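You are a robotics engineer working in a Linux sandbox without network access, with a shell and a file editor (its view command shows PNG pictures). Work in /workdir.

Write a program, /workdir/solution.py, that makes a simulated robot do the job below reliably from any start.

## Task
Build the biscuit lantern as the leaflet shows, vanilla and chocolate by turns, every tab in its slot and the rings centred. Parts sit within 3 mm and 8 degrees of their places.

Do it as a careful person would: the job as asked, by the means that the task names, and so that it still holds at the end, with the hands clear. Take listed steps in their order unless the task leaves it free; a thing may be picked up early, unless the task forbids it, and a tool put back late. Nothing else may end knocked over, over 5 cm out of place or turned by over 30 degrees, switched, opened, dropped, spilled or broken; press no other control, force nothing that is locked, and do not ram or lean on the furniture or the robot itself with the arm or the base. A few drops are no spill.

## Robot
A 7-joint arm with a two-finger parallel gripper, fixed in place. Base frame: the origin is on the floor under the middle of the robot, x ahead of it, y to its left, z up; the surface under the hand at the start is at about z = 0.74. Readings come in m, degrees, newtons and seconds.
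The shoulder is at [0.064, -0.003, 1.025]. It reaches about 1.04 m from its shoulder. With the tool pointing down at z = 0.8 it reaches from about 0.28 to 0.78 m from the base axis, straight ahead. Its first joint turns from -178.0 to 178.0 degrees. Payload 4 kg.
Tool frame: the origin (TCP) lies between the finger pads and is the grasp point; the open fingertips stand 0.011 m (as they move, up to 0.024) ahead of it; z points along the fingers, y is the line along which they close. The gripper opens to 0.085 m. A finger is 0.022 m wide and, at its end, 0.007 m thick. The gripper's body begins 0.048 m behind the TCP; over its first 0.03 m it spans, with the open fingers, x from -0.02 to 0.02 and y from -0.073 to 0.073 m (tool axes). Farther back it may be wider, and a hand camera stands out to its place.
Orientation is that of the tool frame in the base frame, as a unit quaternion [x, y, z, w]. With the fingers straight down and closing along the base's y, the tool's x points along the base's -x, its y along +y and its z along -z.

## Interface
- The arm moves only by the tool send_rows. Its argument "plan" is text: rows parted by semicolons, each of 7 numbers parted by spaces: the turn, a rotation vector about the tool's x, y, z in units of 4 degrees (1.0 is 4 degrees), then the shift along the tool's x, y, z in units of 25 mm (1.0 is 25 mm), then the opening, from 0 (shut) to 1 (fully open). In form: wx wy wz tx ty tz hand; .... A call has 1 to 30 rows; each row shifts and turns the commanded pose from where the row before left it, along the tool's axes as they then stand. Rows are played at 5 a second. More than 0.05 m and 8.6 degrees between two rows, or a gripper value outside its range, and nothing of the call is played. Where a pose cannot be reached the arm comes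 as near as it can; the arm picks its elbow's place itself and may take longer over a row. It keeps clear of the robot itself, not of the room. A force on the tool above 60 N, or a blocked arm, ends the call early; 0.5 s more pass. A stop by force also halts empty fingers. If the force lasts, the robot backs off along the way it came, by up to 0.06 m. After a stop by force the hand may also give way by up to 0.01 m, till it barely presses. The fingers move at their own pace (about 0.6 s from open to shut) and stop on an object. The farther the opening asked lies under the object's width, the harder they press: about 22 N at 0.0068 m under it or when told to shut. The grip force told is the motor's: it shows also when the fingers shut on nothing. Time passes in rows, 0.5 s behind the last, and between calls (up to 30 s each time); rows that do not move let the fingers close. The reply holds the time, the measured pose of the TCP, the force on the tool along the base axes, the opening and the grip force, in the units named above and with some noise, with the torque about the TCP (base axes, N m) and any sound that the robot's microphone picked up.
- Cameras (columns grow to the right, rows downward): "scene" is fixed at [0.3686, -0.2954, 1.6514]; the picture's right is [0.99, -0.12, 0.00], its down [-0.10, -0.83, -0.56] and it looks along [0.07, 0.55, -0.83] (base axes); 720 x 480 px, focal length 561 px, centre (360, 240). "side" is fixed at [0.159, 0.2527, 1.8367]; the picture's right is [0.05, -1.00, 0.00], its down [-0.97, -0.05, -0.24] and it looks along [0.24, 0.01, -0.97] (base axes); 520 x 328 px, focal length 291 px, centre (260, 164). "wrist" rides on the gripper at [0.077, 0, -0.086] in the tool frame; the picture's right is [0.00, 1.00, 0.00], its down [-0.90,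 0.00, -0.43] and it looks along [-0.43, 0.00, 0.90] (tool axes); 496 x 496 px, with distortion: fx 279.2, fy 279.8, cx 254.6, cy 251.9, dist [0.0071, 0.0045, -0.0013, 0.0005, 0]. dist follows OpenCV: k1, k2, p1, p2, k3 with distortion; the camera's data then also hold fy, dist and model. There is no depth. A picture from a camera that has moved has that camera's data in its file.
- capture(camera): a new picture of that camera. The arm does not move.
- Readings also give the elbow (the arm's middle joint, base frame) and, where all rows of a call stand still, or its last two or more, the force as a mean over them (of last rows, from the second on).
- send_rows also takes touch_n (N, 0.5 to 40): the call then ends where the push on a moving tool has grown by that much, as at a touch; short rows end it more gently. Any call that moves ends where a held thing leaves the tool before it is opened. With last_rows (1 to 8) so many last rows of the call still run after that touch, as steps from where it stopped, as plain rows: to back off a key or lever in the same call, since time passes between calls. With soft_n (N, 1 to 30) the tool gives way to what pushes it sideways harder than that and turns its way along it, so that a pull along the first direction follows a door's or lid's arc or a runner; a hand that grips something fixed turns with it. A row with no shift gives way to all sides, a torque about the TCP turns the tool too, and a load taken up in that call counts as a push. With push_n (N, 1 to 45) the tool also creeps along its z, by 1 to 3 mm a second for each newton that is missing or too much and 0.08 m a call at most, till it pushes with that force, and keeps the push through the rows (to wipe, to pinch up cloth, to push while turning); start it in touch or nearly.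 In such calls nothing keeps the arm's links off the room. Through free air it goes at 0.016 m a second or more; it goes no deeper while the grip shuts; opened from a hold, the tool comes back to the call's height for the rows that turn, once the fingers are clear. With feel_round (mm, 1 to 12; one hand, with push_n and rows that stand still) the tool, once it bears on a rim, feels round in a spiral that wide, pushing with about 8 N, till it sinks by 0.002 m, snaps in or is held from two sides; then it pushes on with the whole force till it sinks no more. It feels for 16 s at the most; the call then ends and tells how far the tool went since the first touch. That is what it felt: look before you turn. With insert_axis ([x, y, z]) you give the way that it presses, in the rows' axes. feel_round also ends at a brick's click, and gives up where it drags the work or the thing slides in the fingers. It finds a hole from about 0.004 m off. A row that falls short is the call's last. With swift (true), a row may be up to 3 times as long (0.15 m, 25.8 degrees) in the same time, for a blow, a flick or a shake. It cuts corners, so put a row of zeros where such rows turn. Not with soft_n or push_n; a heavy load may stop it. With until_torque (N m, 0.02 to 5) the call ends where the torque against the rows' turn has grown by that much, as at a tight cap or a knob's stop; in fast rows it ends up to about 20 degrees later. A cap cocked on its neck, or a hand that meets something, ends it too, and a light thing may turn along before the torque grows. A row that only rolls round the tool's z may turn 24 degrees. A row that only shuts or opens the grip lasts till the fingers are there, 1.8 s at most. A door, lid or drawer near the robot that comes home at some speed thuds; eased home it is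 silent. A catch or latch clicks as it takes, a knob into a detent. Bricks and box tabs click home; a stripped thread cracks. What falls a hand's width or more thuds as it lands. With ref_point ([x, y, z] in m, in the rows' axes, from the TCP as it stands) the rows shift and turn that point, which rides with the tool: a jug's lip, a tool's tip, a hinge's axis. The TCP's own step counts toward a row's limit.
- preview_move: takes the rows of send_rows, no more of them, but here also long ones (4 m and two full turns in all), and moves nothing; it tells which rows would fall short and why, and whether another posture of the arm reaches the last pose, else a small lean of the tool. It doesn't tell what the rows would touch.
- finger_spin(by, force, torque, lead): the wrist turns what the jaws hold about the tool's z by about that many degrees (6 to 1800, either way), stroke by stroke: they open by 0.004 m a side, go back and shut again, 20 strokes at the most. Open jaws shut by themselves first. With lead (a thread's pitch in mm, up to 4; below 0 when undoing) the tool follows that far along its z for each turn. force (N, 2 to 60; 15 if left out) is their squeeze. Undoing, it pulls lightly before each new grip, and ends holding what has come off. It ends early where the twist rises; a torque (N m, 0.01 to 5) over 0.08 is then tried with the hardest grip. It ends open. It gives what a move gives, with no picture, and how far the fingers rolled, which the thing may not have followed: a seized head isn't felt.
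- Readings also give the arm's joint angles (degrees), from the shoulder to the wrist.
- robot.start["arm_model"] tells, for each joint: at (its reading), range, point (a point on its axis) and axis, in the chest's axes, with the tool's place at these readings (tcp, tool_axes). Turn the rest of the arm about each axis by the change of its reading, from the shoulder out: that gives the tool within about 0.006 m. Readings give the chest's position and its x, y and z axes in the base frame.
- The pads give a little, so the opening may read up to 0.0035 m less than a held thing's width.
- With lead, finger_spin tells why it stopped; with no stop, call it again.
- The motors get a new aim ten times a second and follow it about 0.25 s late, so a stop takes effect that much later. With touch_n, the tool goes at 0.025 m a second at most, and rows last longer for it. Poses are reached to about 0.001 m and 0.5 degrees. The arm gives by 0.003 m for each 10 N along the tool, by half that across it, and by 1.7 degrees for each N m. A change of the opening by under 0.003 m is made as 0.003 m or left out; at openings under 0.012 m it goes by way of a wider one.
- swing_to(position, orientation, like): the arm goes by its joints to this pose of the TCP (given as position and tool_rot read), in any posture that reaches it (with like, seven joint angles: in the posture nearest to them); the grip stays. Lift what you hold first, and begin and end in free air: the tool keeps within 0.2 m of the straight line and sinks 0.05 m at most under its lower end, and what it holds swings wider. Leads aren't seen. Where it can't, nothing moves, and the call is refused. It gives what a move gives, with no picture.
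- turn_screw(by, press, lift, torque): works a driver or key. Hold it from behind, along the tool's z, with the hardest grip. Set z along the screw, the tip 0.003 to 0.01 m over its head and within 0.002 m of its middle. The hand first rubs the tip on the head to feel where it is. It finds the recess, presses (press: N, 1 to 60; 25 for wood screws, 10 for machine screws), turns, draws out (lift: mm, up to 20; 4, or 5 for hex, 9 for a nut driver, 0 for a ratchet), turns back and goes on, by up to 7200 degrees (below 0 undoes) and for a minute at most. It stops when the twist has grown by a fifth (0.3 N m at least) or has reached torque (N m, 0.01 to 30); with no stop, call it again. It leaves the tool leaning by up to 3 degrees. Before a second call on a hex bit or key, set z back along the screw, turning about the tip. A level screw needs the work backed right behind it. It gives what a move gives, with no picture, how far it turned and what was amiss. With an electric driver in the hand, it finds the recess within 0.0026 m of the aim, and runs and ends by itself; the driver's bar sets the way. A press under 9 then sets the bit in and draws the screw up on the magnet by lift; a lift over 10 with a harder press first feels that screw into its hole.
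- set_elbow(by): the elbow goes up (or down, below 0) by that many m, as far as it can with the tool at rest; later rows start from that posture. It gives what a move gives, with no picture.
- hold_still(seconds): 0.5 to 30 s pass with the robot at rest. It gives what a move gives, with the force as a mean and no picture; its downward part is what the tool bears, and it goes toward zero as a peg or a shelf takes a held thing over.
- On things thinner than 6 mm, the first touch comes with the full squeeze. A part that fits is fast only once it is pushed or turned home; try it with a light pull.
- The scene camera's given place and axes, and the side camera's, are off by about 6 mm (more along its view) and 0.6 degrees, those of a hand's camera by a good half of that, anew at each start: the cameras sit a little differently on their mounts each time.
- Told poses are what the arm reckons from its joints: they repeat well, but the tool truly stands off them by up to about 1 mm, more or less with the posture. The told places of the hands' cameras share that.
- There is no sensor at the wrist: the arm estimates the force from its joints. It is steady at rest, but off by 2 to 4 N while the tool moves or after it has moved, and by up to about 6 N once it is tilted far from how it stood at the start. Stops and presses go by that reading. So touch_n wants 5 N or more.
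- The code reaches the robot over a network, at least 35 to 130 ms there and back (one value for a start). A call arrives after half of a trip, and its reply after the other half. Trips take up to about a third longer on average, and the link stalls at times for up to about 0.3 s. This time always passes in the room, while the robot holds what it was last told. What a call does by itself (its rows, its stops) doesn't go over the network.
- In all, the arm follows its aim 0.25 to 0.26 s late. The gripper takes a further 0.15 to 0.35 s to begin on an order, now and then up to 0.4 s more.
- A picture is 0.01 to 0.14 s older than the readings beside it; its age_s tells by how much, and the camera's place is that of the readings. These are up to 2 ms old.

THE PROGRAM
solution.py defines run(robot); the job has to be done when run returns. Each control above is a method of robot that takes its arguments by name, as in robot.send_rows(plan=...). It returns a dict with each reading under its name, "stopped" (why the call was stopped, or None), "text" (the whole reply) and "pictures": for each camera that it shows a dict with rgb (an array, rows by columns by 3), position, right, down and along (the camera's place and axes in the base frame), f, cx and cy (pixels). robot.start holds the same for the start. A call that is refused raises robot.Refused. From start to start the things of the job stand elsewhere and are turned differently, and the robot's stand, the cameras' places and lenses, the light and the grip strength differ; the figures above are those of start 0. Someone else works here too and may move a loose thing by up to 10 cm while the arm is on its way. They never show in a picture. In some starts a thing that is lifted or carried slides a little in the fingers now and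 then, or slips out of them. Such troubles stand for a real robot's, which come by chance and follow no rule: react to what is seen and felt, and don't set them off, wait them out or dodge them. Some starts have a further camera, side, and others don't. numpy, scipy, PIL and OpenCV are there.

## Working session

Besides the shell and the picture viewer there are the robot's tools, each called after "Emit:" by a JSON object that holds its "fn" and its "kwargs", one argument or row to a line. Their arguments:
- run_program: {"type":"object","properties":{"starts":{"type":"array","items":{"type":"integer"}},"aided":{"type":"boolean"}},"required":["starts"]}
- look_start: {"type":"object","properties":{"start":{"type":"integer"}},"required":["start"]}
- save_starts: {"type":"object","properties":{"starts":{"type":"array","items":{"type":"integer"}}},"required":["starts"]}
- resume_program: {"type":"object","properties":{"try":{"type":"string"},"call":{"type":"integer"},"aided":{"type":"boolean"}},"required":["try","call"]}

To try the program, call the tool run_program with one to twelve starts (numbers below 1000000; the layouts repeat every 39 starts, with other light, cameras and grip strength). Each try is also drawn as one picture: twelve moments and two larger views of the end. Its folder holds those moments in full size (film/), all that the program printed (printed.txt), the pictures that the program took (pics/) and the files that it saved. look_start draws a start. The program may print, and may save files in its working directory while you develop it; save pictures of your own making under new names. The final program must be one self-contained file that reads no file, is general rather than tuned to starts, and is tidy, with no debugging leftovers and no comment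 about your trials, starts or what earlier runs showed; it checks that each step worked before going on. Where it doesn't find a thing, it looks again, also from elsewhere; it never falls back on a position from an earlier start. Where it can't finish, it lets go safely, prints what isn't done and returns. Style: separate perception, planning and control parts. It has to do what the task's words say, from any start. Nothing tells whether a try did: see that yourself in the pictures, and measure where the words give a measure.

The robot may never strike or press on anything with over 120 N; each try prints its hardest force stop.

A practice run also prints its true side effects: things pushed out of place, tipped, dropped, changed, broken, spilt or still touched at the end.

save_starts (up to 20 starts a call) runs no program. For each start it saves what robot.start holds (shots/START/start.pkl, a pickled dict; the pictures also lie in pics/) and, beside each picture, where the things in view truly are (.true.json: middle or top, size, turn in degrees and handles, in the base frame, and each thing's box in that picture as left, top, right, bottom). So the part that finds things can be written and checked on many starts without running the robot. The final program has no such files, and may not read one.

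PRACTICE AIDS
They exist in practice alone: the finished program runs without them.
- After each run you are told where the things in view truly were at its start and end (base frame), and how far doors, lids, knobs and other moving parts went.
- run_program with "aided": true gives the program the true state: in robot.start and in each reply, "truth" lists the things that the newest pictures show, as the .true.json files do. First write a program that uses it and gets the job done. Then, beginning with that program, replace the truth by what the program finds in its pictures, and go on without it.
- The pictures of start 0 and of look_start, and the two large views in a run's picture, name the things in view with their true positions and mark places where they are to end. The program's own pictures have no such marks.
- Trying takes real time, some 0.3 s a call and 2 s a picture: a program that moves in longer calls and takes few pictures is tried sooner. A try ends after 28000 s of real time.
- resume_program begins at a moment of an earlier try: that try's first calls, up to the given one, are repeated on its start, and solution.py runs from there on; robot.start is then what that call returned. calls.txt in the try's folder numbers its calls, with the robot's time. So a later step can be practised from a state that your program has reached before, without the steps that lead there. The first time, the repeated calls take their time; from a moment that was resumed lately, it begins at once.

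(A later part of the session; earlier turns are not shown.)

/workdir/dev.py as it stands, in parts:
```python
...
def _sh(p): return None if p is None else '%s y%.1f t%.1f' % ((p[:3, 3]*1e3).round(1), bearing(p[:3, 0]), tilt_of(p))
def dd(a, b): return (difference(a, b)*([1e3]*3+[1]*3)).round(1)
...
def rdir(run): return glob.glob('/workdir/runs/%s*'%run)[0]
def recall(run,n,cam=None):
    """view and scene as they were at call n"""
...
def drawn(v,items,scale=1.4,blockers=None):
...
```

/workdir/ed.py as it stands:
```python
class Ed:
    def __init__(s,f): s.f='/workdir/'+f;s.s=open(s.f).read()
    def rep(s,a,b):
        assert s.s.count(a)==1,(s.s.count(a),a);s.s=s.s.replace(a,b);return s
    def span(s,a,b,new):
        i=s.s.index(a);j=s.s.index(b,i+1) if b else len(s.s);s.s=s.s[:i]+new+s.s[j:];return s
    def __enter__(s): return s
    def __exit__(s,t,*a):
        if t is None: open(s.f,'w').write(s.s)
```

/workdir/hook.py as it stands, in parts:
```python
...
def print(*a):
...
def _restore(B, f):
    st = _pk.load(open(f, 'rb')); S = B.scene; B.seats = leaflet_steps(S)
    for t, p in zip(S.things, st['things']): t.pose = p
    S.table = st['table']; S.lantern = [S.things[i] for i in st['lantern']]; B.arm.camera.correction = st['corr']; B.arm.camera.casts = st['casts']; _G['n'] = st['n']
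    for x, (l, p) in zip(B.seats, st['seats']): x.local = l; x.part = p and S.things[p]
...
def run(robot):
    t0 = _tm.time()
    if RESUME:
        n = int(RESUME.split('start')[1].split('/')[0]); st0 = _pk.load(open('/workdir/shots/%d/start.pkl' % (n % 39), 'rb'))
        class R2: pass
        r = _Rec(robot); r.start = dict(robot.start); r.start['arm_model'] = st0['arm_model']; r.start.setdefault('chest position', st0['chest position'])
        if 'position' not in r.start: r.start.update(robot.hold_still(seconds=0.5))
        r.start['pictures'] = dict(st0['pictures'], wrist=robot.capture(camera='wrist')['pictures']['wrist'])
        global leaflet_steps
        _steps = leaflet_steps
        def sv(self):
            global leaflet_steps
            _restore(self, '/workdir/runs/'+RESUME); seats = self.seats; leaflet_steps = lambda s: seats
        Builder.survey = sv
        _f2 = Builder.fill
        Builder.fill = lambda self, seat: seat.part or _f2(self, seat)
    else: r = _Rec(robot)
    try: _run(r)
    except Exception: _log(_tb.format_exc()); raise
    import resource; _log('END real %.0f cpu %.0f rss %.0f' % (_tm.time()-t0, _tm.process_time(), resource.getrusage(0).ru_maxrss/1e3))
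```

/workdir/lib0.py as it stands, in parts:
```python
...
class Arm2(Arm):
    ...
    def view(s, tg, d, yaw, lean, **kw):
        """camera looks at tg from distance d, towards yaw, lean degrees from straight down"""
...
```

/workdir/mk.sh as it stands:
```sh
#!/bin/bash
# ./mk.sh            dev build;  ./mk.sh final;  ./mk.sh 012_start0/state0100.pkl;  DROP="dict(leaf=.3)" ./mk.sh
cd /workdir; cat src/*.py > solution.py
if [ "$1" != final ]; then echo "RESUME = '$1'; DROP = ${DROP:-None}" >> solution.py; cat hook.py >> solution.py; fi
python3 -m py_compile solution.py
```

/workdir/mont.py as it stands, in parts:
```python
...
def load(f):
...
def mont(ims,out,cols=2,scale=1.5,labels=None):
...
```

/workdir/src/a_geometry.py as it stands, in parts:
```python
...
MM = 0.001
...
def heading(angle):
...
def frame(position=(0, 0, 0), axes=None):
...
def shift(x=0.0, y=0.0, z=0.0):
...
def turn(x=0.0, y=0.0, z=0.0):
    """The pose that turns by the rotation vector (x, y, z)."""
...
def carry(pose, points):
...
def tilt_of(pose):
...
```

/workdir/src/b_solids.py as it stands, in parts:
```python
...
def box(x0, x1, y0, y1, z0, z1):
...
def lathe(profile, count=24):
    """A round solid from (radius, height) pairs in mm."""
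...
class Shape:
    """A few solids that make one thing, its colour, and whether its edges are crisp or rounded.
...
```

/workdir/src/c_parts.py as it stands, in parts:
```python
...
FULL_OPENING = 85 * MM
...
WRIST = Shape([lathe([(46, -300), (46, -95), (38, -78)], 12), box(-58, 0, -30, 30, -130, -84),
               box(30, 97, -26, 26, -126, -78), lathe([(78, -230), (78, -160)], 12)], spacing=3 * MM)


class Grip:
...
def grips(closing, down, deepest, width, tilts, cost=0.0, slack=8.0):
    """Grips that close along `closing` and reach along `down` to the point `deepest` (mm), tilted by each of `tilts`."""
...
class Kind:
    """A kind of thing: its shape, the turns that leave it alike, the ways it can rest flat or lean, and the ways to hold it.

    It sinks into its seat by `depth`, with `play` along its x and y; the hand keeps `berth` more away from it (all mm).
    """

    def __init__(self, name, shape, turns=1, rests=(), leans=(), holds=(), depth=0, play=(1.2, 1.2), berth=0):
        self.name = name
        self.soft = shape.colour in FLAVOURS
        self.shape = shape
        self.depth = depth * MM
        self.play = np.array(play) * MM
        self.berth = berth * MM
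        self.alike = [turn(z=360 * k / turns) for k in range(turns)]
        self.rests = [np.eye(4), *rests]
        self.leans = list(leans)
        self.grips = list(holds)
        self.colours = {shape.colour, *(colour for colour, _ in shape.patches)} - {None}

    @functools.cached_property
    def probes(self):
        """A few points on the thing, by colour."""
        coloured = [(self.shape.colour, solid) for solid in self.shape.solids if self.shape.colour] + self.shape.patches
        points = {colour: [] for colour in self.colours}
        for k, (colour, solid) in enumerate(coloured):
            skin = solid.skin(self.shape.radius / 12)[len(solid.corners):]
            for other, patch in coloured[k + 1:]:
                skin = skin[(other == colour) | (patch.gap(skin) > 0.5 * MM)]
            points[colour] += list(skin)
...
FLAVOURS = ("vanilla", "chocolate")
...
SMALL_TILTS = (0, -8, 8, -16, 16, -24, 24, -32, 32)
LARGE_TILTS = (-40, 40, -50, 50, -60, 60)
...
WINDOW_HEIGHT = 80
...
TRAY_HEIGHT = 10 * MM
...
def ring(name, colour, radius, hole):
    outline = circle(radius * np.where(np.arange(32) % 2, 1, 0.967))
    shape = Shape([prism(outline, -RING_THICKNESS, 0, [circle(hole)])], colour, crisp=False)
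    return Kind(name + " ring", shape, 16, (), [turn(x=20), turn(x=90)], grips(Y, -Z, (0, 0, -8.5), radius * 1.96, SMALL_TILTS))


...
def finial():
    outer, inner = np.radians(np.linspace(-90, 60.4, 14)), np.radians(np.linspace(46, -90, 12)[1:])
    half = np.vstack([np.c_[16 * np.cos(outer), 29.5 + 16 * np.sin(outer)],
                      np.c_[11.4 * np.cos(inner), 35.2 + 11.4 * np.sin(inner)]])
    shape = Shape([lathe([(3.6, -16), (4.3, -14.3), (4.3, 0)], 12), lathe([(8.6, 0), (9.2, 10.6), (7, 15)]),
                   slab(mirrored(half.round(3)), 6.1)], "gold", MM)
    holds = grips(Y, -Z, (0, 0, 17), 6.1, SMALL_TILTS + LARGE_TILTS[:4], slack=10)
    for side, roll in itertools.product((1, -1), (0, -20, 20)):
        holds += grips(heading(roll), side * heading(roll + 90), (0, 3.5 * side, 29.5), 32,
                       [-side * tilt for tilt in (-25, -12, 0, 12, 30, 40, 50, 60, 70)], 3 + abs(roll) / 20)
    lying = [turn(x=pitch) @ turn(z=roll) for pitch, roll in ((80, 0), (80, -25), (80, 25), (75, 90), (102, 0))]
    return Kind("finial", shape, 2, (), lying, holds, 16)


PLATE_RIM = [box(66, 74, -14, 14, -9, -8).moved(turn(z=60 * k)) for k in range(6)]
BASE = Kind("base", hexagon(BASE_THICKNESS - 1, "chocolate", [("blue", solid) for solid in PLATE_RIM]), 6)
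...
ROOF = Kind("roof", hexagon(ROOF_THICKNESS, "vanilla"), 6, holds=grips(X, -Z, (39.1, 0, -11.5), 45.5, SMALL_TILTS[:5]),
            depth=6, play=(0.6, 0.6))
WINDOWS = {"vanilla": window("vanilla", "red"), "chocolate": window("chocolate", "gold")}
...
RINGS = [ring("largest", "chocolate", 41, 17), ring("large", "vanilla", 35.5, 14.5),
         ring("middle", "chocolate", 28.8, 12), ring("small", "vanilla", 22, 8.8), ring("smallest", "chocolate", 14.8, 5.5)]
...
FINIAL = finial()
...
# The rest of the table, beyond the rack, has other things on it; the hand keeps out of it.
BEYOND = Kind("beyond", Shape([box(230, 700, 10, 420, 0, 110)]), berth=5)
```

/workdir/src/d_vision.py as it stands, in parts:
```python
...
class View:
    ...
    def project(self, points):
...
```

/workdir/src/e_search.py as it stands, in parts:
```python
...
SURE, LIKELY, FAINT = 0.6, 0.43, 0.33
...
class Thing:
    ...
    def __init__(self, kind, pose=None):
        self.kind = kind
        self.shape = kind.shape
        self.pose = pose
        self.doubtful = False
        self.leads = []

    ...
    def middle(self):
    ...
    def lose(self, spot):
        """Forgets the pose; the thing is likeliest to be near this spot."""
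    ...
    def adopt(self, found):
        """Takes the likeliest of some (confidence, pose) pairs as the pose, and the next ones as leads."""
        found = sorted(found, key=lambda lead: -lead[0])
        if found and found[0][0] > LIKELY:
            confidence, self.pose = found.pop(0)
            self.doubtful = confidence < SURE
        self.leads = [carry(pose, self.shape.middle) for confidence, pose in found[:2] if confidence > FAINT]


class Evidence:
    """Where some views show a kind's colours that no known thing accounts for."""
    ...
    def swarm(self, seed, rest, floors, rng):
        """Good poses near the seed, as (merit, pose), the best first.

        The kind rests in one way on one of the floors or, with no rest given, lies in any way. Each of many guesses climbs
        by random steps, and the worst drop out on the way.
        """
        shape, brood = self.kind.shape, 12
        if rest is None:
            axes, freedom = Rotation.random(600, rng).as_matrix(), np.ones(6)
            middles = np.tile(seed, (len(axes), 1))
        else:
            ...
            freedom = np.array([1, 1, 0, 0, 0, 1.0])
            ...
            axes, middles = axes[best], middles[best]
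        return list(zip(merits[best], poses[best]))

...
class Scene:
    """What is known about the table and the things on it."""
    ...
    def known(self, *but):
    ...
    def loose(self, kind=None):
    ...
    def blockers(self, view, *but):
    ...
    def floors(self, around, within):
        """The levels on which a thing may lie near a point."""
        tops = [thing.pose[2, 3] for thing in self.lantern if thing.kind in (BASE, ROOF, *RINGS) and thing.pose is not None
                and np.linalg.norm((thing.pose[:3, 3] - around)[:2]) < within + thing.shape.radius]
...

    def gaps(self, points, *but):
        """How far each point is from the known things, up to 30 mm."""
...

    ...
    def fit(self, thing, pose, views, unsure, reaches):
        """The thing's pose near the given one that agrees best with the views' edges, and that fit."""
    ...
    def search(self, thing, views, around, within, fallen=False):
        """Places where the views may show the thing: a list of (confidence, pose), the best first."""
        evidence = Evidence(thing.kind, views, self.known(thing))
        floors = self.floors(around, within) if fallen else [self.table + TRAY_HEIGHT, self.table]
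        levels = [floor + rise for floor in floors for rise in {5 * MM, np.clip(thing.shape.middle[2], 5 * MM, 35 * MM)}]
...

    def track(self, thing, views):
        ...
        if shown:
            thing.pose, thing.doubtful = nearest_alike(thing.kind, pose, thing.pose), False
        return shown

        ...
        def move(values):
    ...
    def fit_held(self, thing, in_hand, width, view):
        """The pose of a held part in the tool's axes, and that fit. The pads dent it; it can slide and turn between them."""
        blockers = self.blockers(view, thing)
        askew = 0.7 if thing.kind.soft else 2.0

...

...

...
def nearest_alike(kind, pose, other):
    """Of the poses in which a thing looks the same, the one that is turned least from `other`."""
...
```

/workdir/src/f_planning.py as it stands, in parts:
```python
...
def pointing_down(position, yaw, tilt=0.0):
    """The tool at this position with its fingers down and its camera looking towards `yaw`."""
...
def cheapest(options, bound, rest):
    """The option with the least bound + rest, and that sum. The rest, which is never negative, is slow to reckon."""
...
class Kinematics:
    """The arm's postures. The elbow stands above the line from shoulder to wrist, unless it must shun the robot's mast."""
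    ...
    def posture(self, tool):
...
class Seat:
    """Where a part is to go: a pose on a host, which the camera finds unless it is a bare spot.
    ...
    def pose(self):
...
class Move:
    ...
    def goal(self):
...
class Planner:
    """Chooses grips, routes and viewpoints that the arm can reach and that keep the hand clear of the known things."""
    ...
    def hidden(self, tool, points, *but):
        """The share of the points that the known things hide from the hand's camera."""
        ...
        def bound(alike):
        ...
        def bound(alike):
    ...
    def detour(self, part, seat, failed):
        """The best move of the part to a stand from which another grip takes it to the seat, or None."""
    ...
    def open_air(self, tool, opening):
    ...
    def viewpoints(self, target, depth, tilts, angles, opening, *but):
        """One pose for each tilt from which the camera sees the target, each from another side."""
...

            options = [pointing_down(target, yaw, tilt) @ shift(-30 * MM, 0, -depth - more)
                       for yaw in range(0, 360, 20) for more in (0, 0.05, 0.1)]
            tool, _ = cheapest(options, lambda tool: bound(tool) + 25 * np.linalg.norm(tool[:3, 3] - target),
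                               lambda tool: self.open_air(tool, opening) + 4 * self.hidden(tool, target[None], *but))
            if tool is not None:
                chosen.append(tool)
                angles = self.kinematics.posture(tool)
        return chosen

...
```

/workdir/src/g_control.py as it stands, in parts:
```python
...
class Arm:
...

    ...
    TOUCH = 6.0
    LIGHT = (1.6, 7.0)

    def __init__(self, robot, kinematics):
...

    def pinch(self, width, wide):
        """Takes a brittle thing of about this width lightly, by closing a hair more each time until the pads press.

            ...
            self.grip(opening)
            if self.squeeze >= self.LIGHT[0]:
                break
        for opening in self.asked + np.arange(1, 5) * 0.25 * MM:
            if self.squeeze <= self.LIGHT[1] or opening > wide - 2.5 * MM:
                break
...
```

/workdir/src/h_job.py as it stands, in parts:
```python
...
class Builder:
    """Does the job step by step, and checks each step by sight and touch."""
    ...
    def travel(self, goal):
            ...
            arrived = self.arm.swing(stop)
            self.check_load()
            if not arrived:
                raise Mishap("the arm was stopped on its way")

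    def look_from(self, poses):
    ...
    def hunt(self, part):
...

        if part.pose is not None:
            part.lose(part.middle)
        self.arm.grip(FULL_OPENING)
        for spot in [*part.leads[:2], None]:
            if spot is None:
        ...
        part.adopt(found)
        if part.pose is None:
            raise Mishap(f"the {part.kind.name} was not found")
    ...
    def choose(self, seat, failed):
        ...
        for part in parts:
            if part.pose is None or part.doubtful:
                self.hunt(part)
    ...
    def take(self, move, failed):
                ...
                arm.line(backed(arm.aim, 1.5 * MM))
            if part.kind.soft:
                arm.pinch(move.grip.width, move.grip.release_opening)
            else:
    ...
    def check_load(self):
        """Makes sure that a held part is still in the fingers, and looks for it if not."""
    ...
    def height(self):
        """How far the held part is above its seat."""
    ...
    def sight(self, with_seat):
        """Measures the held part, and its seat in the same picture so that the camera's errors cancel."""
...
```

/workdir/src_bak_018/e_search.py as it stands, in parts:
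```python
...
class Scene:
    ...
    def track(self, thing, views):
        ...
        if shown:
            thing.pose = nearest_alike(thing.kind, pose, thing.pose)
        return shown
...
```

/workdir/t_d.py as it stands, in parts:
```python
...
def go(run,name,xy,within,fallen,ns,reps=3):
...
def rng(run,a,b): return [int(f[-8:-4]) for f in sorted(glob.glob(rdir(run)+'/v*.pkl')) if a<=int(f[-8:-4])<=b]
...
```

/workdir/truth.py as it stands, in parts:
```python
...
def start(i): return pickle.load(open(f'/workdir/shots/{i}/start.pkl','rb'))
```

```bash
cd /workdir && export OMP_NUM_THREADS=1 && cat > /tmp/e.py <<'E'
from ed import Ed
with Ed('src/c_parts.py') as e:
    e.rep('''    It sinks into its seat by `depth`, with `play` along its x and y; the hand keeps `berth` more away from it (all mm).
    """

    def __init__(self, name, shape, turns=1, rests=(), leans=(), holds=(), depth=0, play=(1.2, 1.2), berth=0):
        self.name = name
        self.soft = shape.colour in FLAVOURS
''','''    It sinks into its seat by `depth`, with `play` along its x and y; the hand keeps `berth` more away from it (all mm).
    A biscuit is brittle and is held with little more than `squeeze` (N). A flat thing is the same either way up.
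    """

    def __init__(self, name, shape, turns=1, rests=(), leans=(), holds=(), depth=0, play=(1.2, 1.2), berth=0,
                 squeeze=1.6, flat=False):
        self.name = name
        self.brittle = shape.colour in FLAVOURS
        self.squeeze = squeeze
        self.flat = flat
''')
    e.rep('''    @functools.cached_property
    def probes(self):''','''    def upright(self, pose):
        """The pose, or for a flat thing that lies face down, the like pose with its face up."""
        return pose @ shift(z=2 * self.shape.middle[2]) @ turn(x=180) if self.flat and pose[2, 2] < 0 else pose

    @functools.cached_property
    def probes(self):''')
    e.rep('''    return Kind(name + " ring", shape, 16, (), [turn(x=20), turn(x=90)], grips(Y, -Z, (0, 0, -8.5), radius * 1.96, SMALL_TILTS))''',
'''    holds = [grip for tilts, cost in ((SMALL_TILTS, 0), (LARGE_TILTS, 3))
             for grip in grips(Y, -Z, (0, 0, -8.5), radius * 1.96, tilts, cost)]
    return Kind(name + " ring", shape, 16, (), [turn(x=20), turn(x=90)], holds, flat=True)''')
    e.rep("depth=6, play=(0.6, 0.6))","depth=6, play=(0.6, 0.6), squeeze=2.4, flat=True)")
    e.rep("Shape([box(230, 700, 10, 420, 0, 110)]), berth=5)","Shape([box(260, 700, 38, 420, 0, 95)]))")
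with Ed('src/e_search.py') as e:
    e.rep("        self.doubtful = False\n","")
    e.rep('''            confidence, self.pose = found.pop(0)
            self.doubtful = confidence < SURE
''','''            self.pose = found.pop(0)[1]
''')
    e.rep("thing.pose, thing.doubtful = nearest_alike(thing.kind, pose, thing.pose), False","thing.pose = nearest_alike(thing.kind, pose, thing.pose)")
    e.rep("        return list(zip(merits[best], poses[best]))","        return list(zip(merits[best], map(self.kind.upright, poses[best])))")
    e.rep("askew = 0.7 if thing.kind.soft else 2.0","askew = 0.7 if thing.kind.brittle and thing.kind is not ROOF else 2.0")
    e.span('''        tops = [thing.pose[2, 3] for thing in self.lantern''','''    def gaps(self''','''        heights = dict.fromkeys((BASE, ROOF, *RINGS), 0) | dict.fromkeys(WINDOWS.values(), WINDOW_HEIGHT * MM)
        tops = [thing.pose[2, 3] + heights[thing.kind] for thing in self.lantern if thing.kind in heights
                and thing.pose is not None and np.linalg.norm((thing.pose[:3, 3] - around)[:2]) < within + thing.shape.radius]
        floors = [self.table, self.table + TRAY_HEIGHT]
        for top in tops:
            floors += [top] * all(abs(top - floor) > 3 * MM for floor in floors)
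        return floors

''')
    e.rep('''        evidence = Evidence(thing.kind, views, self.known(thing))
        floors =''','''        if not views:
            return []
        evidence = Evidence(thing.kind, views, self.known(thing))
        floors =''')
with Ed('src/f_planning.py') as e:
    e.rep('''            options = [pointing_down(target, yaw, tilt) @ shift(-30 * MM, 0, -depth - more)
                       for yaw in range(0, 360, 20) for more in (0, 0.05, 0.1)]
            tool, _ = cheapest(options, lambda tool: bound(tool) + 25 * np.linalg.norm(tool[:3, 3] - target),
                               lambda tool: self.open_air(tool, opening) + 4 * self.hidden(tool, target[None], *but))
            if tool is not None:
                chosen.append(tool)
                angles = self.kinematics.posture(tool)
''','''            options = [(pointing_down(target, yaw, tilt + lean) @ shift(-30 * MM, 0, -depth - more), 25 * more + abs(lean) / 8)
                       for yaw in range(0, 360, 20) for more in (0, 0.05, 0.1) for lean in (0, 20, -20, 35, -35)]
            best, _ = cheapest(options, lambda option: bound(option[0]) + option[1],
                               lambda option: self.open_air(option[0], opening) + 4 * self.hidden(option[0], target[None], *but))
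            if best is not None:
                chosen.append(best[0])
                angles = self.kinematics.posture(best[0])
''')
with Ed('src/g_control.py') as e:
    e.rep("    LIGHT = (1.6, 7.0)\n","    GENTLE = 7.0\n")
    e.rep("def pinch(self, width, wide):","def pinch(self, width, wide, squeeze):")
    e.rep("until the pads press.","until the pads press that hard.")
    e.rep("self.squeeze >= self.LIGHT[0]","self.squeeze >= squeeze")
    e.rep("self.squeeze <= self.LIGHT[1]","self.squeeze <= self.GENTLE")
with Ed('src/h_job.py') as e:
    e.rep("if part.pose is None or part.doubtful:","if part.pose is None:")
    e.rep('''        if part.pose is not None:
            part.lose(part.middle)
        self.arm.grip(FULL_OPENING)
        for spot in [*part.leads''','''        self.arm.grip(FULL_OPENING)
        for spot in [*part.leads''')
    e.rep('''            if part.kind.soft:
                arm.pinch(move.grip.width, move.grip.release_opening)''','''            if part.kind.brittle:
                arm.pinch(move.grip.width, move.grip.release_opening, part.kind.squeeze)''')
    e.rep('''            self.check_load()
            if kind.depth:
                self.sight(False)
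''','''            if self.height() > 3.5 * MM:
                self.check_load()
            if kind.depth:
                self.sight(False)
''')
E
python3 - < /tmp/e.py; cat > /tmp/e.py <<'E'
from dev import *
from dev import _sh
import time
def setup(run,n,start):
    v,S=recall(run,n)
    st=pickle.load(open('shots/%d/start.pkl'%start,'rb'));K=Kinematics(st);return S,K,Planner(S,K,np.array([.077,0,-.086]))
def showm(m,K): print(m and (round(m.cost,1),'w',m.grip.width,'lean',round(180-tilt_of(m.pick)),round(180-tilt_of(m.goal@m.grip.tool)),_sh(m.goal),K.posture(m.pick).astype(int)))
S,K,P=setup('021_start26',786,26)
f=S.loose(FINIAL)[0];f.pose=frame((.6385,.0159,.7514))@turn(z=79.6)@turn(x=99.7)
roof=S.parts[12];seat=Seat(FINIAL,roof,shift(z=.055)@turn(z=90),guide=S.parts[-1])
for k in range(3):
    t=time.time();showm(P.move(f,seat),K);m=P.detour(f,seat,[]);showm(m,K);print(time.time()-t)
    if m is None: break
    f.pose=m.goal
S,K,P=setup('021_start35',570,35)
r=S.parts[-2];r.pose=frame((-.157,.648,.751));seat=Seat(r.kind,S.parts[12],shift(z=.044));t=time.time();showm(P.move(r,seat),K);print(time.time()-t)
print([K.posture(p).astype(int) for p in P.viewpoints(np.array([.192,.82,.76]),.17,(0,0,15),np.zeros(7),.085)])
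E
python3 - < /tmp/e.py
```

```text
None
(np.float64(15.8), 'w', 0.032, 'lean', 2, 2, '[654.2  26.7 751.4] y169.6 t99.7', array([  1,  55,   0,  71,   0,  51, -11]))
5.74067759513855
(np.float64(10.3), 'w', 0.032, 'lean', 60, 40, '[330.4 403.6 913.1] y135.0 t0.1', array([-27,  71,   0,  67, -57,  77, 139]))
(np.float64(8.4), 'w', 0.032, 'lean', 50, 50, '[330.4 403.6 913.1] y75.0 t0.1', array([-24,  65,   0,  71, -52,  69, 135]))
9.129091024398804
(np.float64(0.0), 'w', 0.0060999999999999995, 'lean', 0, 0, '[330.4 403.6 913.1] y-45.0 t0.1', array([56, 28,  0, 86,  0, 65, 18]))
(np.float64(1.0), 'w', 0.0060999999999999995, 'lean', 0, 0, '[443.   60.9 772.3] y-47.3 t0.0', array([56, 28,  0, 86,  0, 65, 18]))
0.982654333114624
(np.float64(3.5), 'w', 0.04312, 'lean', 16, 16, '[331.3 403.4 901.4] y-22.4 t0.1', array([ 86,  65, -38,  62,  27,  51,  39]))
2.478762149810791
[array([75, 54,  0, 47, -9, 59, 28]), array([ 85,  49,  -8,  65,  37,  39, 127]), array([  64,   52,    0,   50,  -33,   59, -112])]
```

```bash
cd /workdir && python3 - <<'E'
from ed import Ed
with Ed('hook.py') as e:
    e.rep("""    t0 = _tm.time()
    if RESUME:
""","""    global RESUME
    t0 = _tm.time()
    if RESUME == 'auto':
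        import glob
        a = np.array(robot.start['joint angles'])
        RESUME = min(sorted(glob.glob('/workdir/runs/*/state*.pkl'))[::-1][:1500], key=lambda f: np.abs(_pk.load(open(f, 'rb'))['angles']-a).max().round(2))[14:]; _bi.print(RESUME)
    if RESUME:
""")
    e.rep("    for t, p in zip(S.things, st['things']): t.pose = p\n","    for t, p in zip(S.things, st['things']): t.pose = p\n")
E
./mk.sh auto; ls runs/021_start26/state* | tail -1;  ls runs/021_start35/state* | tail -1; sed -n '779,781p' runs/021_start26/calls.txt | cut -c1-100
```

```text
runs/021_start26/state0779.pkl
runs/021_start35/state0558.pkl
779 1181.7 s capture
780 1187.1 s send_rows
781 1190.5 s swing_to
```

Emit:
{"fn": "resume_program", "kwargs": {
  "try": "021_start26",
  "call": 779,
  "aided": true
}}

```text
start 26: the program ran to its end; ended at 1554 s after 138 calls; force stops 0; side effects: none; picture: runs/022_start26/film.png
truly, at the start (base frame, m): vanilla window biscuit middle [0.543, 0.33, 0.799], turned -47.0 degrees; chocolate leaf biscuit middle [0.444, 0.239, 0.775], turned -47.0 degrees; chocolate window biscuit middle [0.495, 0.286, 0.799], turned -47.0 degrees; vanilla leaf biscuit middle [0.4, 0.198, 0.775], turned -47.0 degrees; vanilla window biscuit middle [0.601, 0.268, 0.799], turned -47.0 degrees; chocolate leaf biscuit middle [0.502, 0.176, 0.775], turned -47.0 degrees; chocolate window biscuit middle [0.553, 0.224, 0.799], turned -47.0 degrees; vanilla leaf biscuit middle [0.458, 0.136, 0.775], turned -47.0 degrees; vanilla window biscuit middle [0.658, 0.206, 0.799], turned -47.0 degrees; chocolate leaf biscuit middle [0.559, 0.114, 0.775], turned -47.0 degrees; chocolate window biscuit middle [0.611, 0.161, 0.799], turned -47.0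 degrees; vanilla leaf biscuit middle [0.515, 0.073, 0.775], turned -47.0 degrees; battery candle middle [0.418, 0.108, 0.774], turned -121.0 degrees; roof biscuit middle [0.088, 0.476, 0.757], turned -44.0 degrees; largest ring biscuit middle [0.249, 0.557, 0.755], turned 89.0 degrees; large ring biscuit middle [0.133, 0.733, 0.755], turned 102.0 degrees
truly, at the end (base frame, m): vanilla window biscuit middle [0.298, 0.369, 0.801], turned -45.0 degrees; chocolate leaf biscuit middle [0.378, 0.391, 0.871], turned -105.0 degrees; chocolate window biscuit middle [0.345, 0.357, 0.801], turned -165.0 degrees; vanilla leaf biscuit middle [0.344, 0.357, 0.871], turned 15.0 degrees; vanilla window biscuit middle [0.378, 0.391, 0.801], turned -105.0 degrees; chocolate leaf biscuit middle [0.297, 0.369, 0.871], turned -45.0 degrees; chocolate window biscuit middle [0.366, 0.437, 0.801], turned 135.0 degrees; vanilla leaf biscuit middle [0.285, 0.416, 0.871], turned -105.0 degrees; vanilla window biscuit middle [0.32, 0.45, 0.801], turned -165.0 degrees; chocolate leaf biscuit middle [0.319, 0.45, 0.871], turned 15.0 degrees; chocolate window biscuit middle [0.285, 0.415, 0.801], turned -105.0 degrees; vanilla leaf biscuit middle [0.365, 0.437, 0.871], turned -45.0 degrees; battery candle middle [0.333, 0.403, 0.776], turned -68.0 degrees; roof biscuit middle [0.331, 0.403, 0.851], turned 75.0 degrees; largest ring biscuit middle [0.332, 0.404, 0.863], turned 68.0 degrees; large ring biscuit middle [0.332, 0.403, 0.874], turned -1.0 degrees
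021_start26/state0779.pkl
811 Trying again: there is no way to take the finial.
842 Trying again: the finial lies otherwise than it seemed.
842 Trying again: there is no way to take the finial.
852 Trying again: the finial lies otherwise than it seemed.
852 Trying again: there is no way to take the finial.
```

```bash
cd /workdir && cut -c1-170 runs/022_start26/log.txt | grep -v -E "settle|route \[|seated.*True" | head -70
```

```text
784 1194  follow False 0.00/0.00 [0.0 0.0 0.0 0.0 0.0 0.0] T?
788 1204  base False [331.5 401.9 763.4] y-135.0 t0.1 [(0.19, 0.35)]
793 1216  follow False 0.00/0.00 [0.0 0.0 0.0 0.0 0.0 0.0] T?
797 1226  base False [331.5 401.9 763.4] y-135.0 t0.1 [(0.24, 0.37)]
802 1239  follow False 0.00/0.00 [0.0 0.0 0.0 0.0 0.0 0.0] T?
806 1249  base False [331.5 401.9 763.4] y-135.0 t0.1 [(0.25, 0.39)]
811 1261  follow True 0.84/0.87 [0.1 -0.3 0.1 0.0 -0.0 -0.0] T[-0.5 -0.6  0.2] y30 t0
811 1261 ==== STEP 19 finial
811 1261 >> Trying again: there is no way to take the finial.
818 1287  find finial 3 [(0.69, '[638.5  15.9 751.6] y79.5 t101.3'), (0.31, '[867.8  20.7 749.9] y12.4 t36.7')]  T? 2.5s
818 1287 CHOOSE finial [638.5  15.9 751.6] y79.5 t101.3 w32 cost 16.5 lean 1/1 [ 68   0  54 -12] [  73    0   52 -100] DETOUR 9.6s
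821 1304  track True 0.46/0.49 0.36/0.37 0.76/0.74 0.75/0.77 [(0.77, 0.75)] [-0.4 -2.4 -0.3 0.4 -1.1 -6.1] T?
823 1305  track True 0.71/0.72 0.72/0.74 [(0.74, 0.72)] [0.0 2.1 0.1 -1.7 1.0 2.3] T?
825 1309  feel True [-0.2 0.4 0.5 0.0 0.1 0.2]
826 1311  shut 0.0>32.1/41.3
827 1313    load 32.1/41.8
830 1319  held 0.74/0.73 [0.6 -0.1 0.8 -0.2 0.7 0.7] dent 0.2 0.7s T?
832 1322  feel True left 18.8
833 1322  held 0.76/0.75 [0.2 -0.3 0.7 -0.2 0.4 0.8] dent 0.3 0.6s T?
835 1327  feel True left 0.2
836 1327  held 0.71/0.71 [0.3 -0.2 0.6 0.3 0.3 0.9] dent 0.2 0.6s T?
838 1331 CHOOSE finial [654.3  26.5 751.9] y169.1 t101.6 w32 cost 8.7 lean 42/60 [ 74 -47  62 129] [ 94 -43  77 -20] DETOUR 12.1s
842 1357  track True 0.80/0.81 0.82/0.81 [(0.78, 0.82)] [0.5 1.0 0.8 -5.5 1.4 -10.4] T?
842 1357 >> Trying again: the finial lies otherwise than it seemed.
842 1357 >> Trying again: there is no way to take the finial.
849 1380  find finial 3 [(0.75, '[654.   25.3 751.7] y-11.2 t101.1')]  T? 1.5s
849 1380 CHOOSE finial [654.   25.3 751.7] y-11.2 t101.1 w32 cost 9.3 lean 41/60 [ 77 -48  60 132] [ 94 -43  77 -20] DETOUR 16.0s
852 1410  track True 0.76/0.76 0.39/0.38 0.79/0.77 0.79/0.78 [(0.76, 0.79)] [-0.2 -1.7 -0.7 4.7 -1.4 -8.2] T?
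852 1410 >> Trying again: the finial lies otherwise than it seemed.
852 1410 >> Trying again: there is no way to take the finial.
859 1432  find finial 3 [(0.74, '[653.9  25.2 751.9] y-11.5 t100.9')]  T? 1.3s
859 1432 CHOOSE finial [653.9  25.2 751.9] y-11.5 t100.9 w32 cost 10.1 lean 41/60 [ 79 -50  57 135] [ 94 -43  77 -20] DETOUR 14.2s
862 1460  track True 0.76/0.76 0.37/0.35 0.77/0.77 0.77/0.76 [(0.76, 0.77)] [-0.1 -1.1 -0.5 3.3 -1.2 -8.6] T?
864 1462  track True 0.77/0.80 0.77/0.77 [(0.76, 0.77)] [0.2 1.5 0.1 -2.7 0.8 2.7] T?
866 1466  feel True [-0.2 0.4 -0.1 -0.1 -0.0 0.1]
867 1467  shut 0.0>32.1/41.8
871 1480  held 0.63/0.61 [1.3 1.0 -0.0 -1.0 0.2 1.0] dent 0.5 0.7s T?
871 1480  follow True 0.84/0.85 [0.6 0.1 0.1 0.0 0.0 -0.0] T?
873 1484  feel True left 19.2
874 1484  held 0.67/0.64 [1.0 0.7 1.2 -0.8 -0.2 -0.7] dent 0.4 0.7s T?
874 1484  follow True 0.84/0.86 [-0.3 0.0 0.2 0.0 -0.0 -0.0] T?
876 1489  feel True left -0.8
877 1489  held 0.84/0.83 [-3.2 0.3 5.1 -0.2 -11.5 -0.5] dent 0.6 0.6s T?
879 1492 CHOOSE finial [442.9  66.6 773.5] y11.7 t11.2 w6 cost 0.3 lean 11/0 [114 -18  36  27] [86  0 65 78]  0.1s
883 1498  track True 0.76/0.75 0.78/0.82 0.79/0.82 [(0.73, 0.79)] [-0.7 -5.9 0.2 -11.2 0.2 -0.9] T?
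885 1499  track True 0.80/0.79 0.79/0.78 0.79/0.78 0.81/0.78 [(0.72, 0.81)] [-0.0 -0.0 -0.0 0.0 0.0 0.0] T?
887 1503  feel True [0.2 0.1 -0.1 -0.0 0.1 0.1]
888 1505  shut 0.0>6.0/40.6
892 1513  held 0.76/0.79 [-2.2 -0.9 4.7 -0.3 1.3 1.0] dent -0.4 0.5s T?
892 1513  follow True 0.82/0.82 [0.4 -0.1 -0.1 0.0 0.0 0.0] T[-0.3 -1.   0.1] y30 t0
894 1514  held 0.81/0.83 [-0.1 0.1 0.2 -0.1 0.2 0.3] dent -0.4 0.5s T?
894 1514  follow True 0.84/0.85 [0.1 0.1 -0.1 0.0 0.0 -0.0] T[-0.2 -1.  -0. ] y30 t0
896 1518  feel True left 19.1
897 1518  held 0.80/0.84 [0.3 0.2 0.0 -0.2 0.3 0.2] dent -0.3 0.5s T?
897 1518  follow True 0.88/0.89 [-0.1 0.1 -0.0 0.0 0.0 -0.0] T[-0.2 -0.9 -0.1] y30 t0
901 1525  feel True left -0.1
902 1525  held 0.86/0.90 [0.2 0.3 0.2 -0.2 0.2 0.4] dent -0.4 0.0s T?
905 1528  follow True 0.90/0.90 [-0.2 -0.1 0.1 0.0 -0.0 0.0] T[-0.3 -0.8  0. ] y30 t0
905 1528  seated finial False 0.82/0.80 0.82/0.80 [-2.8 0.6 -0.0 -0.0 0.0 0.7] T?
910 1539  follow True 0.87/0.87 [-0.2 0.1 0.3 -0.0 -0.0 -0.0] T[-0.4 -0.6  0.3] y30 t0
915 1552  follow True 0.83/0.85 [-0.0 0.0 -0.1 -0.0 -0.0 0.1] T[-0.4 -0.6  0.2] y30 t0
916 1554  feel True [0.0 -0.2 0.6 0.1 -0.0 -0.2]
916 1554 END real 315 cpu 83 rss 246
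```

```bash
cd /workdir && export OMP_NUM_THREADS=1 && cat > /tmp/e.py <<'E'
from dev import *
ims=[];lab=[]
for run,n in (('022_start26',892),('021_start2',None),('021_start28',None)):
    if n is None: n=[int(l.split()[0]) for l in open(rdir(run)+'/log.txt').read().split('STEP 19')[1].split('\n') if ' held' in l][0]
    v,S=recall(run,n);pose,fit=S.fit_held(v.load,v.in_hand,.0061,v);print(run,n,dd(pose,v.in_hand),fit.support)
    c=(v.project(carry(v.tool@pose,[[0,0,.01]]))[0]*5).astype(int)
    for it in ([],[(FINIAL.shape,v.tool@v.in_hand)],[(FINIAL.shape,v.tool@pose)]):
        ims.append(drawn(v,it,5)[c[1]-330:c[1]+260,c[0]-130:c[0]+130].copy());lab.append(str(n))
mont(ims[:6],'v/a.png',6,1,lab)
E
python3 - < /tmp/e.py; for s in 2 10 11 12 28 34; do sed -n '/STEP 19/,$p' runs/021_start$s/log.txt | grep -E "held|seated finial" | cut -c10-90 | sed -n '1p;4,6p'; done
```

```text
022_start26 892 [-2.2 -0.9  4.8 -0.3  1.3  1. ] 0.7586467928046203
 held 0.82/0.88 [-1.1 -0.3 1.9 -0.4 1.1 0.7] dent -0.3 0.5s T?
 seated finial True 0.83/0.82 0.84/0.82 [-1.2 0.2 -0.1 -0.0 0.0 0.5] T?
 seated finial True 0.69/0.66 0.75/0.73 [-0.2 0.2 -0.0 -0.0 0.0 0.5] T?
 held 0.79/0.80 [-0.5 0.4 0.1 -0.4 0.1 0.9] dent -0.2 0.5s T?
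 seated finial True 0.88/0.86 0.89/0.88 [-1.3 -0.1 -0.1 0.0 -0.0 0.8] T?
 seated finial True 0.79/0.74 0.81/0.81 [-0.8 -0.0 -0.4 0.0 -0.0 0.7] T?
 held 0.74/0.81 [-1.0 0.5 -0.3 0.0 0.1 -0.7] dent -0.1 0.5s T?
 seated finial True 0.85/0.83 0.85/0.84 [-0.1 0.3 -0.0 0.0 0.0 -0.4] T?
 seated finial True 0.70/0.63 0.73/0.73 [1.1 0.4 0.0 -0.0 0.0 -0.0] T?
  held 0.76/0.80 [-0.2 -0.3 -0.2 -0.1 0.4 0.8] dent -0.1 0.6s T?
  seated finial True 0.87/0.85 0.88/0.85 [-0.6 0.2 -0.1 -0.0 0.0 0.5] T?
  seated finial True 0.64/0.62 0.65/0.65 [-0.2 0.1 -0.0 0.0 -0.0 -0.5] T?
 held 0.78/0.79 [0.6 -0.4 0.3 0.2 0.5 -1.2] dent -0.2 0.5s T?
 seated finial True 0.83/0.83 0.83/0.81 [-0.9 0.9 -0.0 0.0 -0.0 -0.2] T?
 seated finial True 0.78/0.73 0.80/0.81 [-0.5 0.9 -0.3 0.0 -0.0 -0.4] T?
 held 0.62/0.75 [-0.8 0.4 0.3 -0.4 0.3 0.9] dent -0.1 0.4s T?
 seated finial True 0.80/0.79 0.77/0.73 [-1.0 -0.4 -0.1 0.0 -0.0 -1.0] T?
 seated finial True 0.73/0.67 0.77/0.76 [-0.0 -0.5 0.1 0.0 -0.0 -0.9] T?Traceback (most recent call last):
  File "<stdin>", line 4, in <module>
IndexError: list index out of range
```

View /workdir/v/a.png

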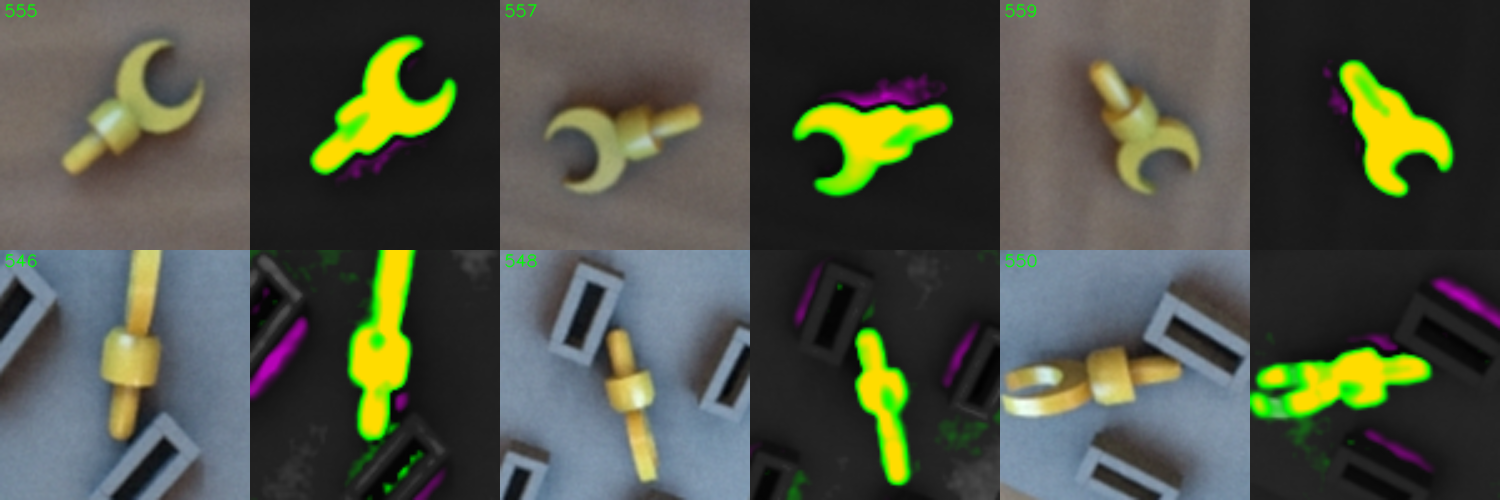

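```bash
cd /workdir && export OMP_NUM_THREADS=1 && sed -i "s|def rdir(run): .*|def rdir(run): return sorted(glob.glob('/workdir/runs/%s*'%run))[0]|" dev.py && cat > /tmp/e.py <<'E'
from dev import *
ims=[];lab=[]
for run,n in (('022_start26',892),('021_start2',None)):
    if n is None: n=[int(l.split()[0]) for l in open(rdir(run)+'/log.txt').read().split('STEP 19')[1].split('\n') if ' held' in l][0]
    v,S=recall(run,n);pose,fit=S.fit_held(v.load,v.in_hand,.0061,v);print(run,n,dd(pose,v.in_hand),fit.support)
    c=(v.project(carry(v.tool@pose,[[0,0,.01]]))[0]*5).astype(int)
    for it in ([],[(FINIAL.shape,v.tool@v.in_hand)],[(FINIAL.shape,v.tool@pose)]):
        ims.append(drawn(v,it,5)[c[1]-330:c[1]+330,c[0]-130:c[0]+130].copy());lab.append(str(n))
mont(ims[:6],'v/a.png',6,1,lab)
E
python3 - < /tmp/e.py
```

```text
022_start26 892 [-2.2 -0.9  4.8 -0.3  1.3  1. ] 0.7586467928046203
021_start2 922 [-1.1 -0.3  1.9 -0.4  1.1  0.7] 0.8211976763271372
```

View /workdir/v/a.png

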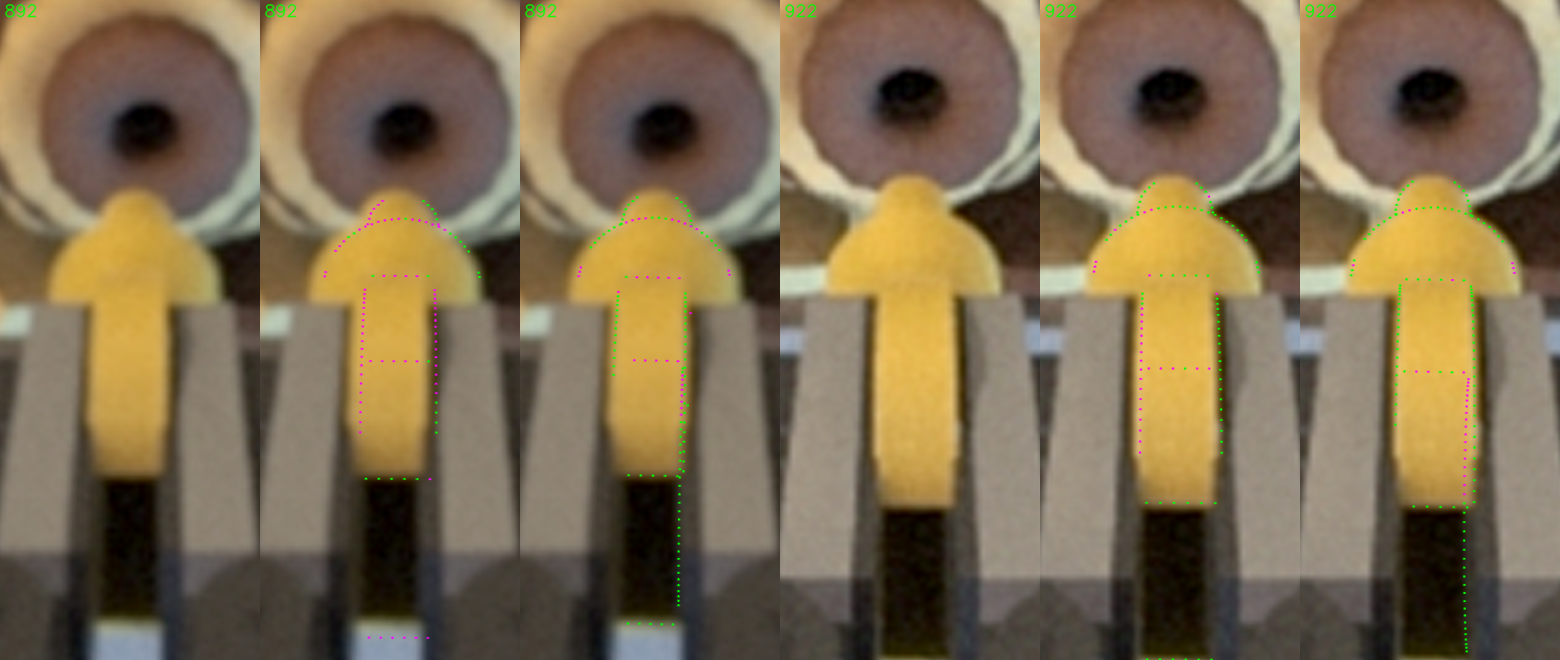

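```bash
cd /workdir && export OMP_NUM_THREADS=1 && cat > /tmp/e.py <<'E'
from dev import *
cases=[('022_start26',892),('018_start3',541),('018_start11',653),('018_start29',None),('018_start0',None)]+[('021_start%d'%s,None) for s in (2,10,11,12,28,34)]
B=Scene.blockers
for run,n in cases:
    if n is None: n=[int(l.split()[0]) for l in open(rdir(run)+'/log.txt').read().split('STEP 19')[1].split('shut 0.0>6')[1].split('\n') if ' held' in l][0]
    v,S=recall(run,n);out=[]
    for extra in ([],[(Shape([box(-11,9,-4,4,-20,24)]),v.tool)],[(Shape([box(-14,-2,-4,4,-20,20)]),v.tool)]):
        Scene.blockers=lambda s,view,*b:B(s,view,*b)+extra
        pose,fit=S.fit_held(v.load,v.in_hand,.0061,v);out.append('%s %.2f/%.2f'%(dd(pose,v.in_hand),fit.support,fit.key))
    print(run,n,*out,sep=' | ')
E
python3 - < /tmp/e.py; grep "seated finial" runs/022_start26/log.txt
```

```text
022_start26 | 892 | [-2.2 -0.9  4.8 -0.3  1.3  1. ] 0.76/0.79 | [ 1.  -0.8 -1.9  0.1  2.4 -0.3] 0.79/0.77 | [ 0.4 -0.7  0.   0.3  0.1 -0.9] 0.75/0.77
018_start3 | 541 | [-1.9 -0.3  5.  -0.5  0.9  1. ] 0.78/0.86 | [ 0.6 -0.4  0.2 -0.1  0.4 -0.4] 0.85/0.84 | [ 0.4 -0.3  0.7 -0.1 -0.1 -0.7] 0.77/0.80
018_start11 | 653 | [-1.3 -0.1  3.4  0.5  2.5 -0.4] 0.71/0.71 | [-0.7 -0.  -0.5  0.   0.   0.1] 0.44/0.85 | [-0.6 -0.6 -0.7 -0.   0.2  1. ] 0.79/0.82
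018_start29 | 534 | [ 1.3 -0.7  0.9 -0.   0.3  0.9] 0.77/0.81 | [ 1.4 -0.6  0.7  0.3  0.3 -0.5] 0.85/0.86 | [ 1.4 -0.6  0.7  0.4  0.3 -0.6] 0.79/0.81
018_start0 | 563 | [-0.8 -0.4 -0.  -0.   0.2  0.8] 0.85/0.86 | [-0.6 -0.3 -0.5  0.2  0.1  0.2] 0.88/0.87 | [-0.6 -0.3 -0.5  0.3  0.2 -0.3] 0.84/0.85
021_start2 | 922 | [-1.1 -0.3  1.9 -0.4  1.1  0.7] 0.82/0.89 | [ 0.1 -0.3 -0.2  0.   0.4 -0.3] 0.90/0.86 | [ 0.  -0.3 -0.1  0.   0.3 -0.4] 0.82/0.83
021_start10 | 895 | [-0.5  0.4  0.1 -0.4  0.1  0.9] 0.79/0.80 | [-0.2  0.4 -0.4 -0.3  0.2  0.5] 0.85/0.81 | [-0.3  0.4 -0.3 -0.3  0.1  0.8] 0.80/0.81
021_start11 | 921 | [-1.   0.5 -0.3  0.   0.1 -0.7] 0.74/0.81 | [-0.9  0.4 -0.5 -0.3 -0.2  0.2] 0.82/0.78 | [-0.8  0.5 -0.9 -0.3  0.2  0.2] 0.77/0.80
905 1528  seated finial False 0.82/0.80 0.82/0.80 [-2.8 0.6 -0.0 -0.0 0.0 0.7] T?
910 1539  seated finial True 0.75/0.73 0.76/0.76 [-1.9 0.9 -0.4 -0.0 0.0 0.7] T?
915 1552  seated finial True 0.76/0.73 0.79/0.80 [-2.1 0.6 -0.4 -0.0 -0.0 0.8] T?Traceback (most recent call last):
  File "<stdin>", line 5, in <module>
IndexError: list index out of range
```

```bash
cd /workdir && export OMP_NUM_THREADS=1 && cat > /tmp/e.py <<'E'
from ed import Ed
with Ed('src/c_parts.py') as e:
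    e.span('    for side, roll in itertools.product((1, -1), (0, -20, 20)):','PLATE_RIM =','''    for side, roll in itertools.product((1, -1), (0, -12, 12, -25, 25)):
        holds += grips(heading(roll), side * heading(roll + 90), (0, 2.5 * side, 29.5), 32,
                       [-side * tilt for tilt in (-25, -12, 0, 12, 30, 40, 50, 60, 70)], 3 + abs(roll) / 20)
    on_horns = [turn(x=101.5), turn(x=-101.5)]
    on_peg = [turn(x=pitch) @ turn(z=roll) for pitch, roll in ((80, 0), (80, -25), (80, 25), (75, 90))]
    return Kind("finial", shape, 2, on_horns, on_peg, holds, 16)


''')
    e.rep('''               box(30, 97, -26, 26, -126, -78), lathe([(78, -230), (78, -160)], 12)], spacing=3 * MM)
''','''               box(30, 97, -26, 26, -126, -78), lathe([(78, -230), (78, -160)], 12)], spacing=3 * MM)
PADS_SHADE = Shape([box(-14, -2, -4, 4, -20, 20)])
''')
with Ed('src/e_search.py') as e:
    e.rep('''        blockers = self.blockers(view, thing)
        askew =''','''        blockers = self.blockers(view, thing) + [(PADS_SHADE, view.tool)] * (thing.kind is FINIAL and width < 10 * MM)
        askew =''')
with Ed('hook.py') as e:
    e.rep("        _f2 = Builder.fill\n","        _f2 = Builder.fill; _c2 = Builder.complete\n        Builder.complete = lambda self, seats: all(x.part for x in seats) and len(seats) < 12 or _c2(self, seats)\n")
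E
python3 - < /tmp/e.py; cat > /tmp/e.py <<'E'
from dev import *
from dev import _sh
import time
def setup(run,n,start):
    v,S=recall(run,n)
    st=pickle.load(open('shots/%d/start.pkl'%start,'rb'));K=Kinematics(st);return S,K,Planner(S,K,np.array([.077,0,-.086]))
def showm(m,K): print(m and (round(float(m.cost),1),'w',round(m.grip.width,3),'lean',round(180-tilt_of(m.pick)),round(180-tilt_of(m.goal@m.grip.tool)),_sh(m.goal),K.posture(m.pick).astype(int)))
from t_d import go
for ns in ((814,816,818),(845,847,849)):
  ns=[n for n in __import__('t_d').rng('022_start26',ns[0]-2,ns[-1])][-3:]
  V,S,th,r=go('022_start26','finial',(.65,.01),.2,True,ns,1)
S,K,P=setup('021_start26',786,26)
f=S.loose(FINIAL)[0];f.pose=frame((.6385,.0159,.7514))@turn(z=79.6)@turn(x=101.5)
roof=S.parts[12];seat=Seat(FINIAL,roof,shift(z=.055)@turn(z=90),guide=S.parts[-1])
for k in range(2):
    t=time.time();showm(P.move(f,seat),K);m=P.detour(f,seat,[]);showm(m,K);print(time.time()-t)
    if m is None: break
    f.pose=m.goal
E
python3 - < /tmp/e.py
```

```text
022_start26 814 [(0.69, '[638.5  15.9 751.7] y79.5 t101.5')] 1.8s
022_start26 845 [(0.75, '[654.   25.2 751.7] y-10.8 t101.5')] 1.7s
None
(15.6, 'w', 0.032, 'lean', 0, 0, '[654.1  26.7 751.4] y169.6 t101.5', array([  0,  56,   0,  68,   0,  54, -11]))
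8.826462507247925
(10.3, 'w', 0.032, 'lean', 61, 40, '[330.4 403.6 913.1] y135.0 t0.1', array([-27,  72,   0,  66, -58,  79, 140]))
(8.4, 'w', 0.032, 'lean', 42, 60, '[443.   60.9 772.3] y12.7 t0.0', array([-20,  61,   0,  74, -46,  63, 129]))
13.670706510543823
```

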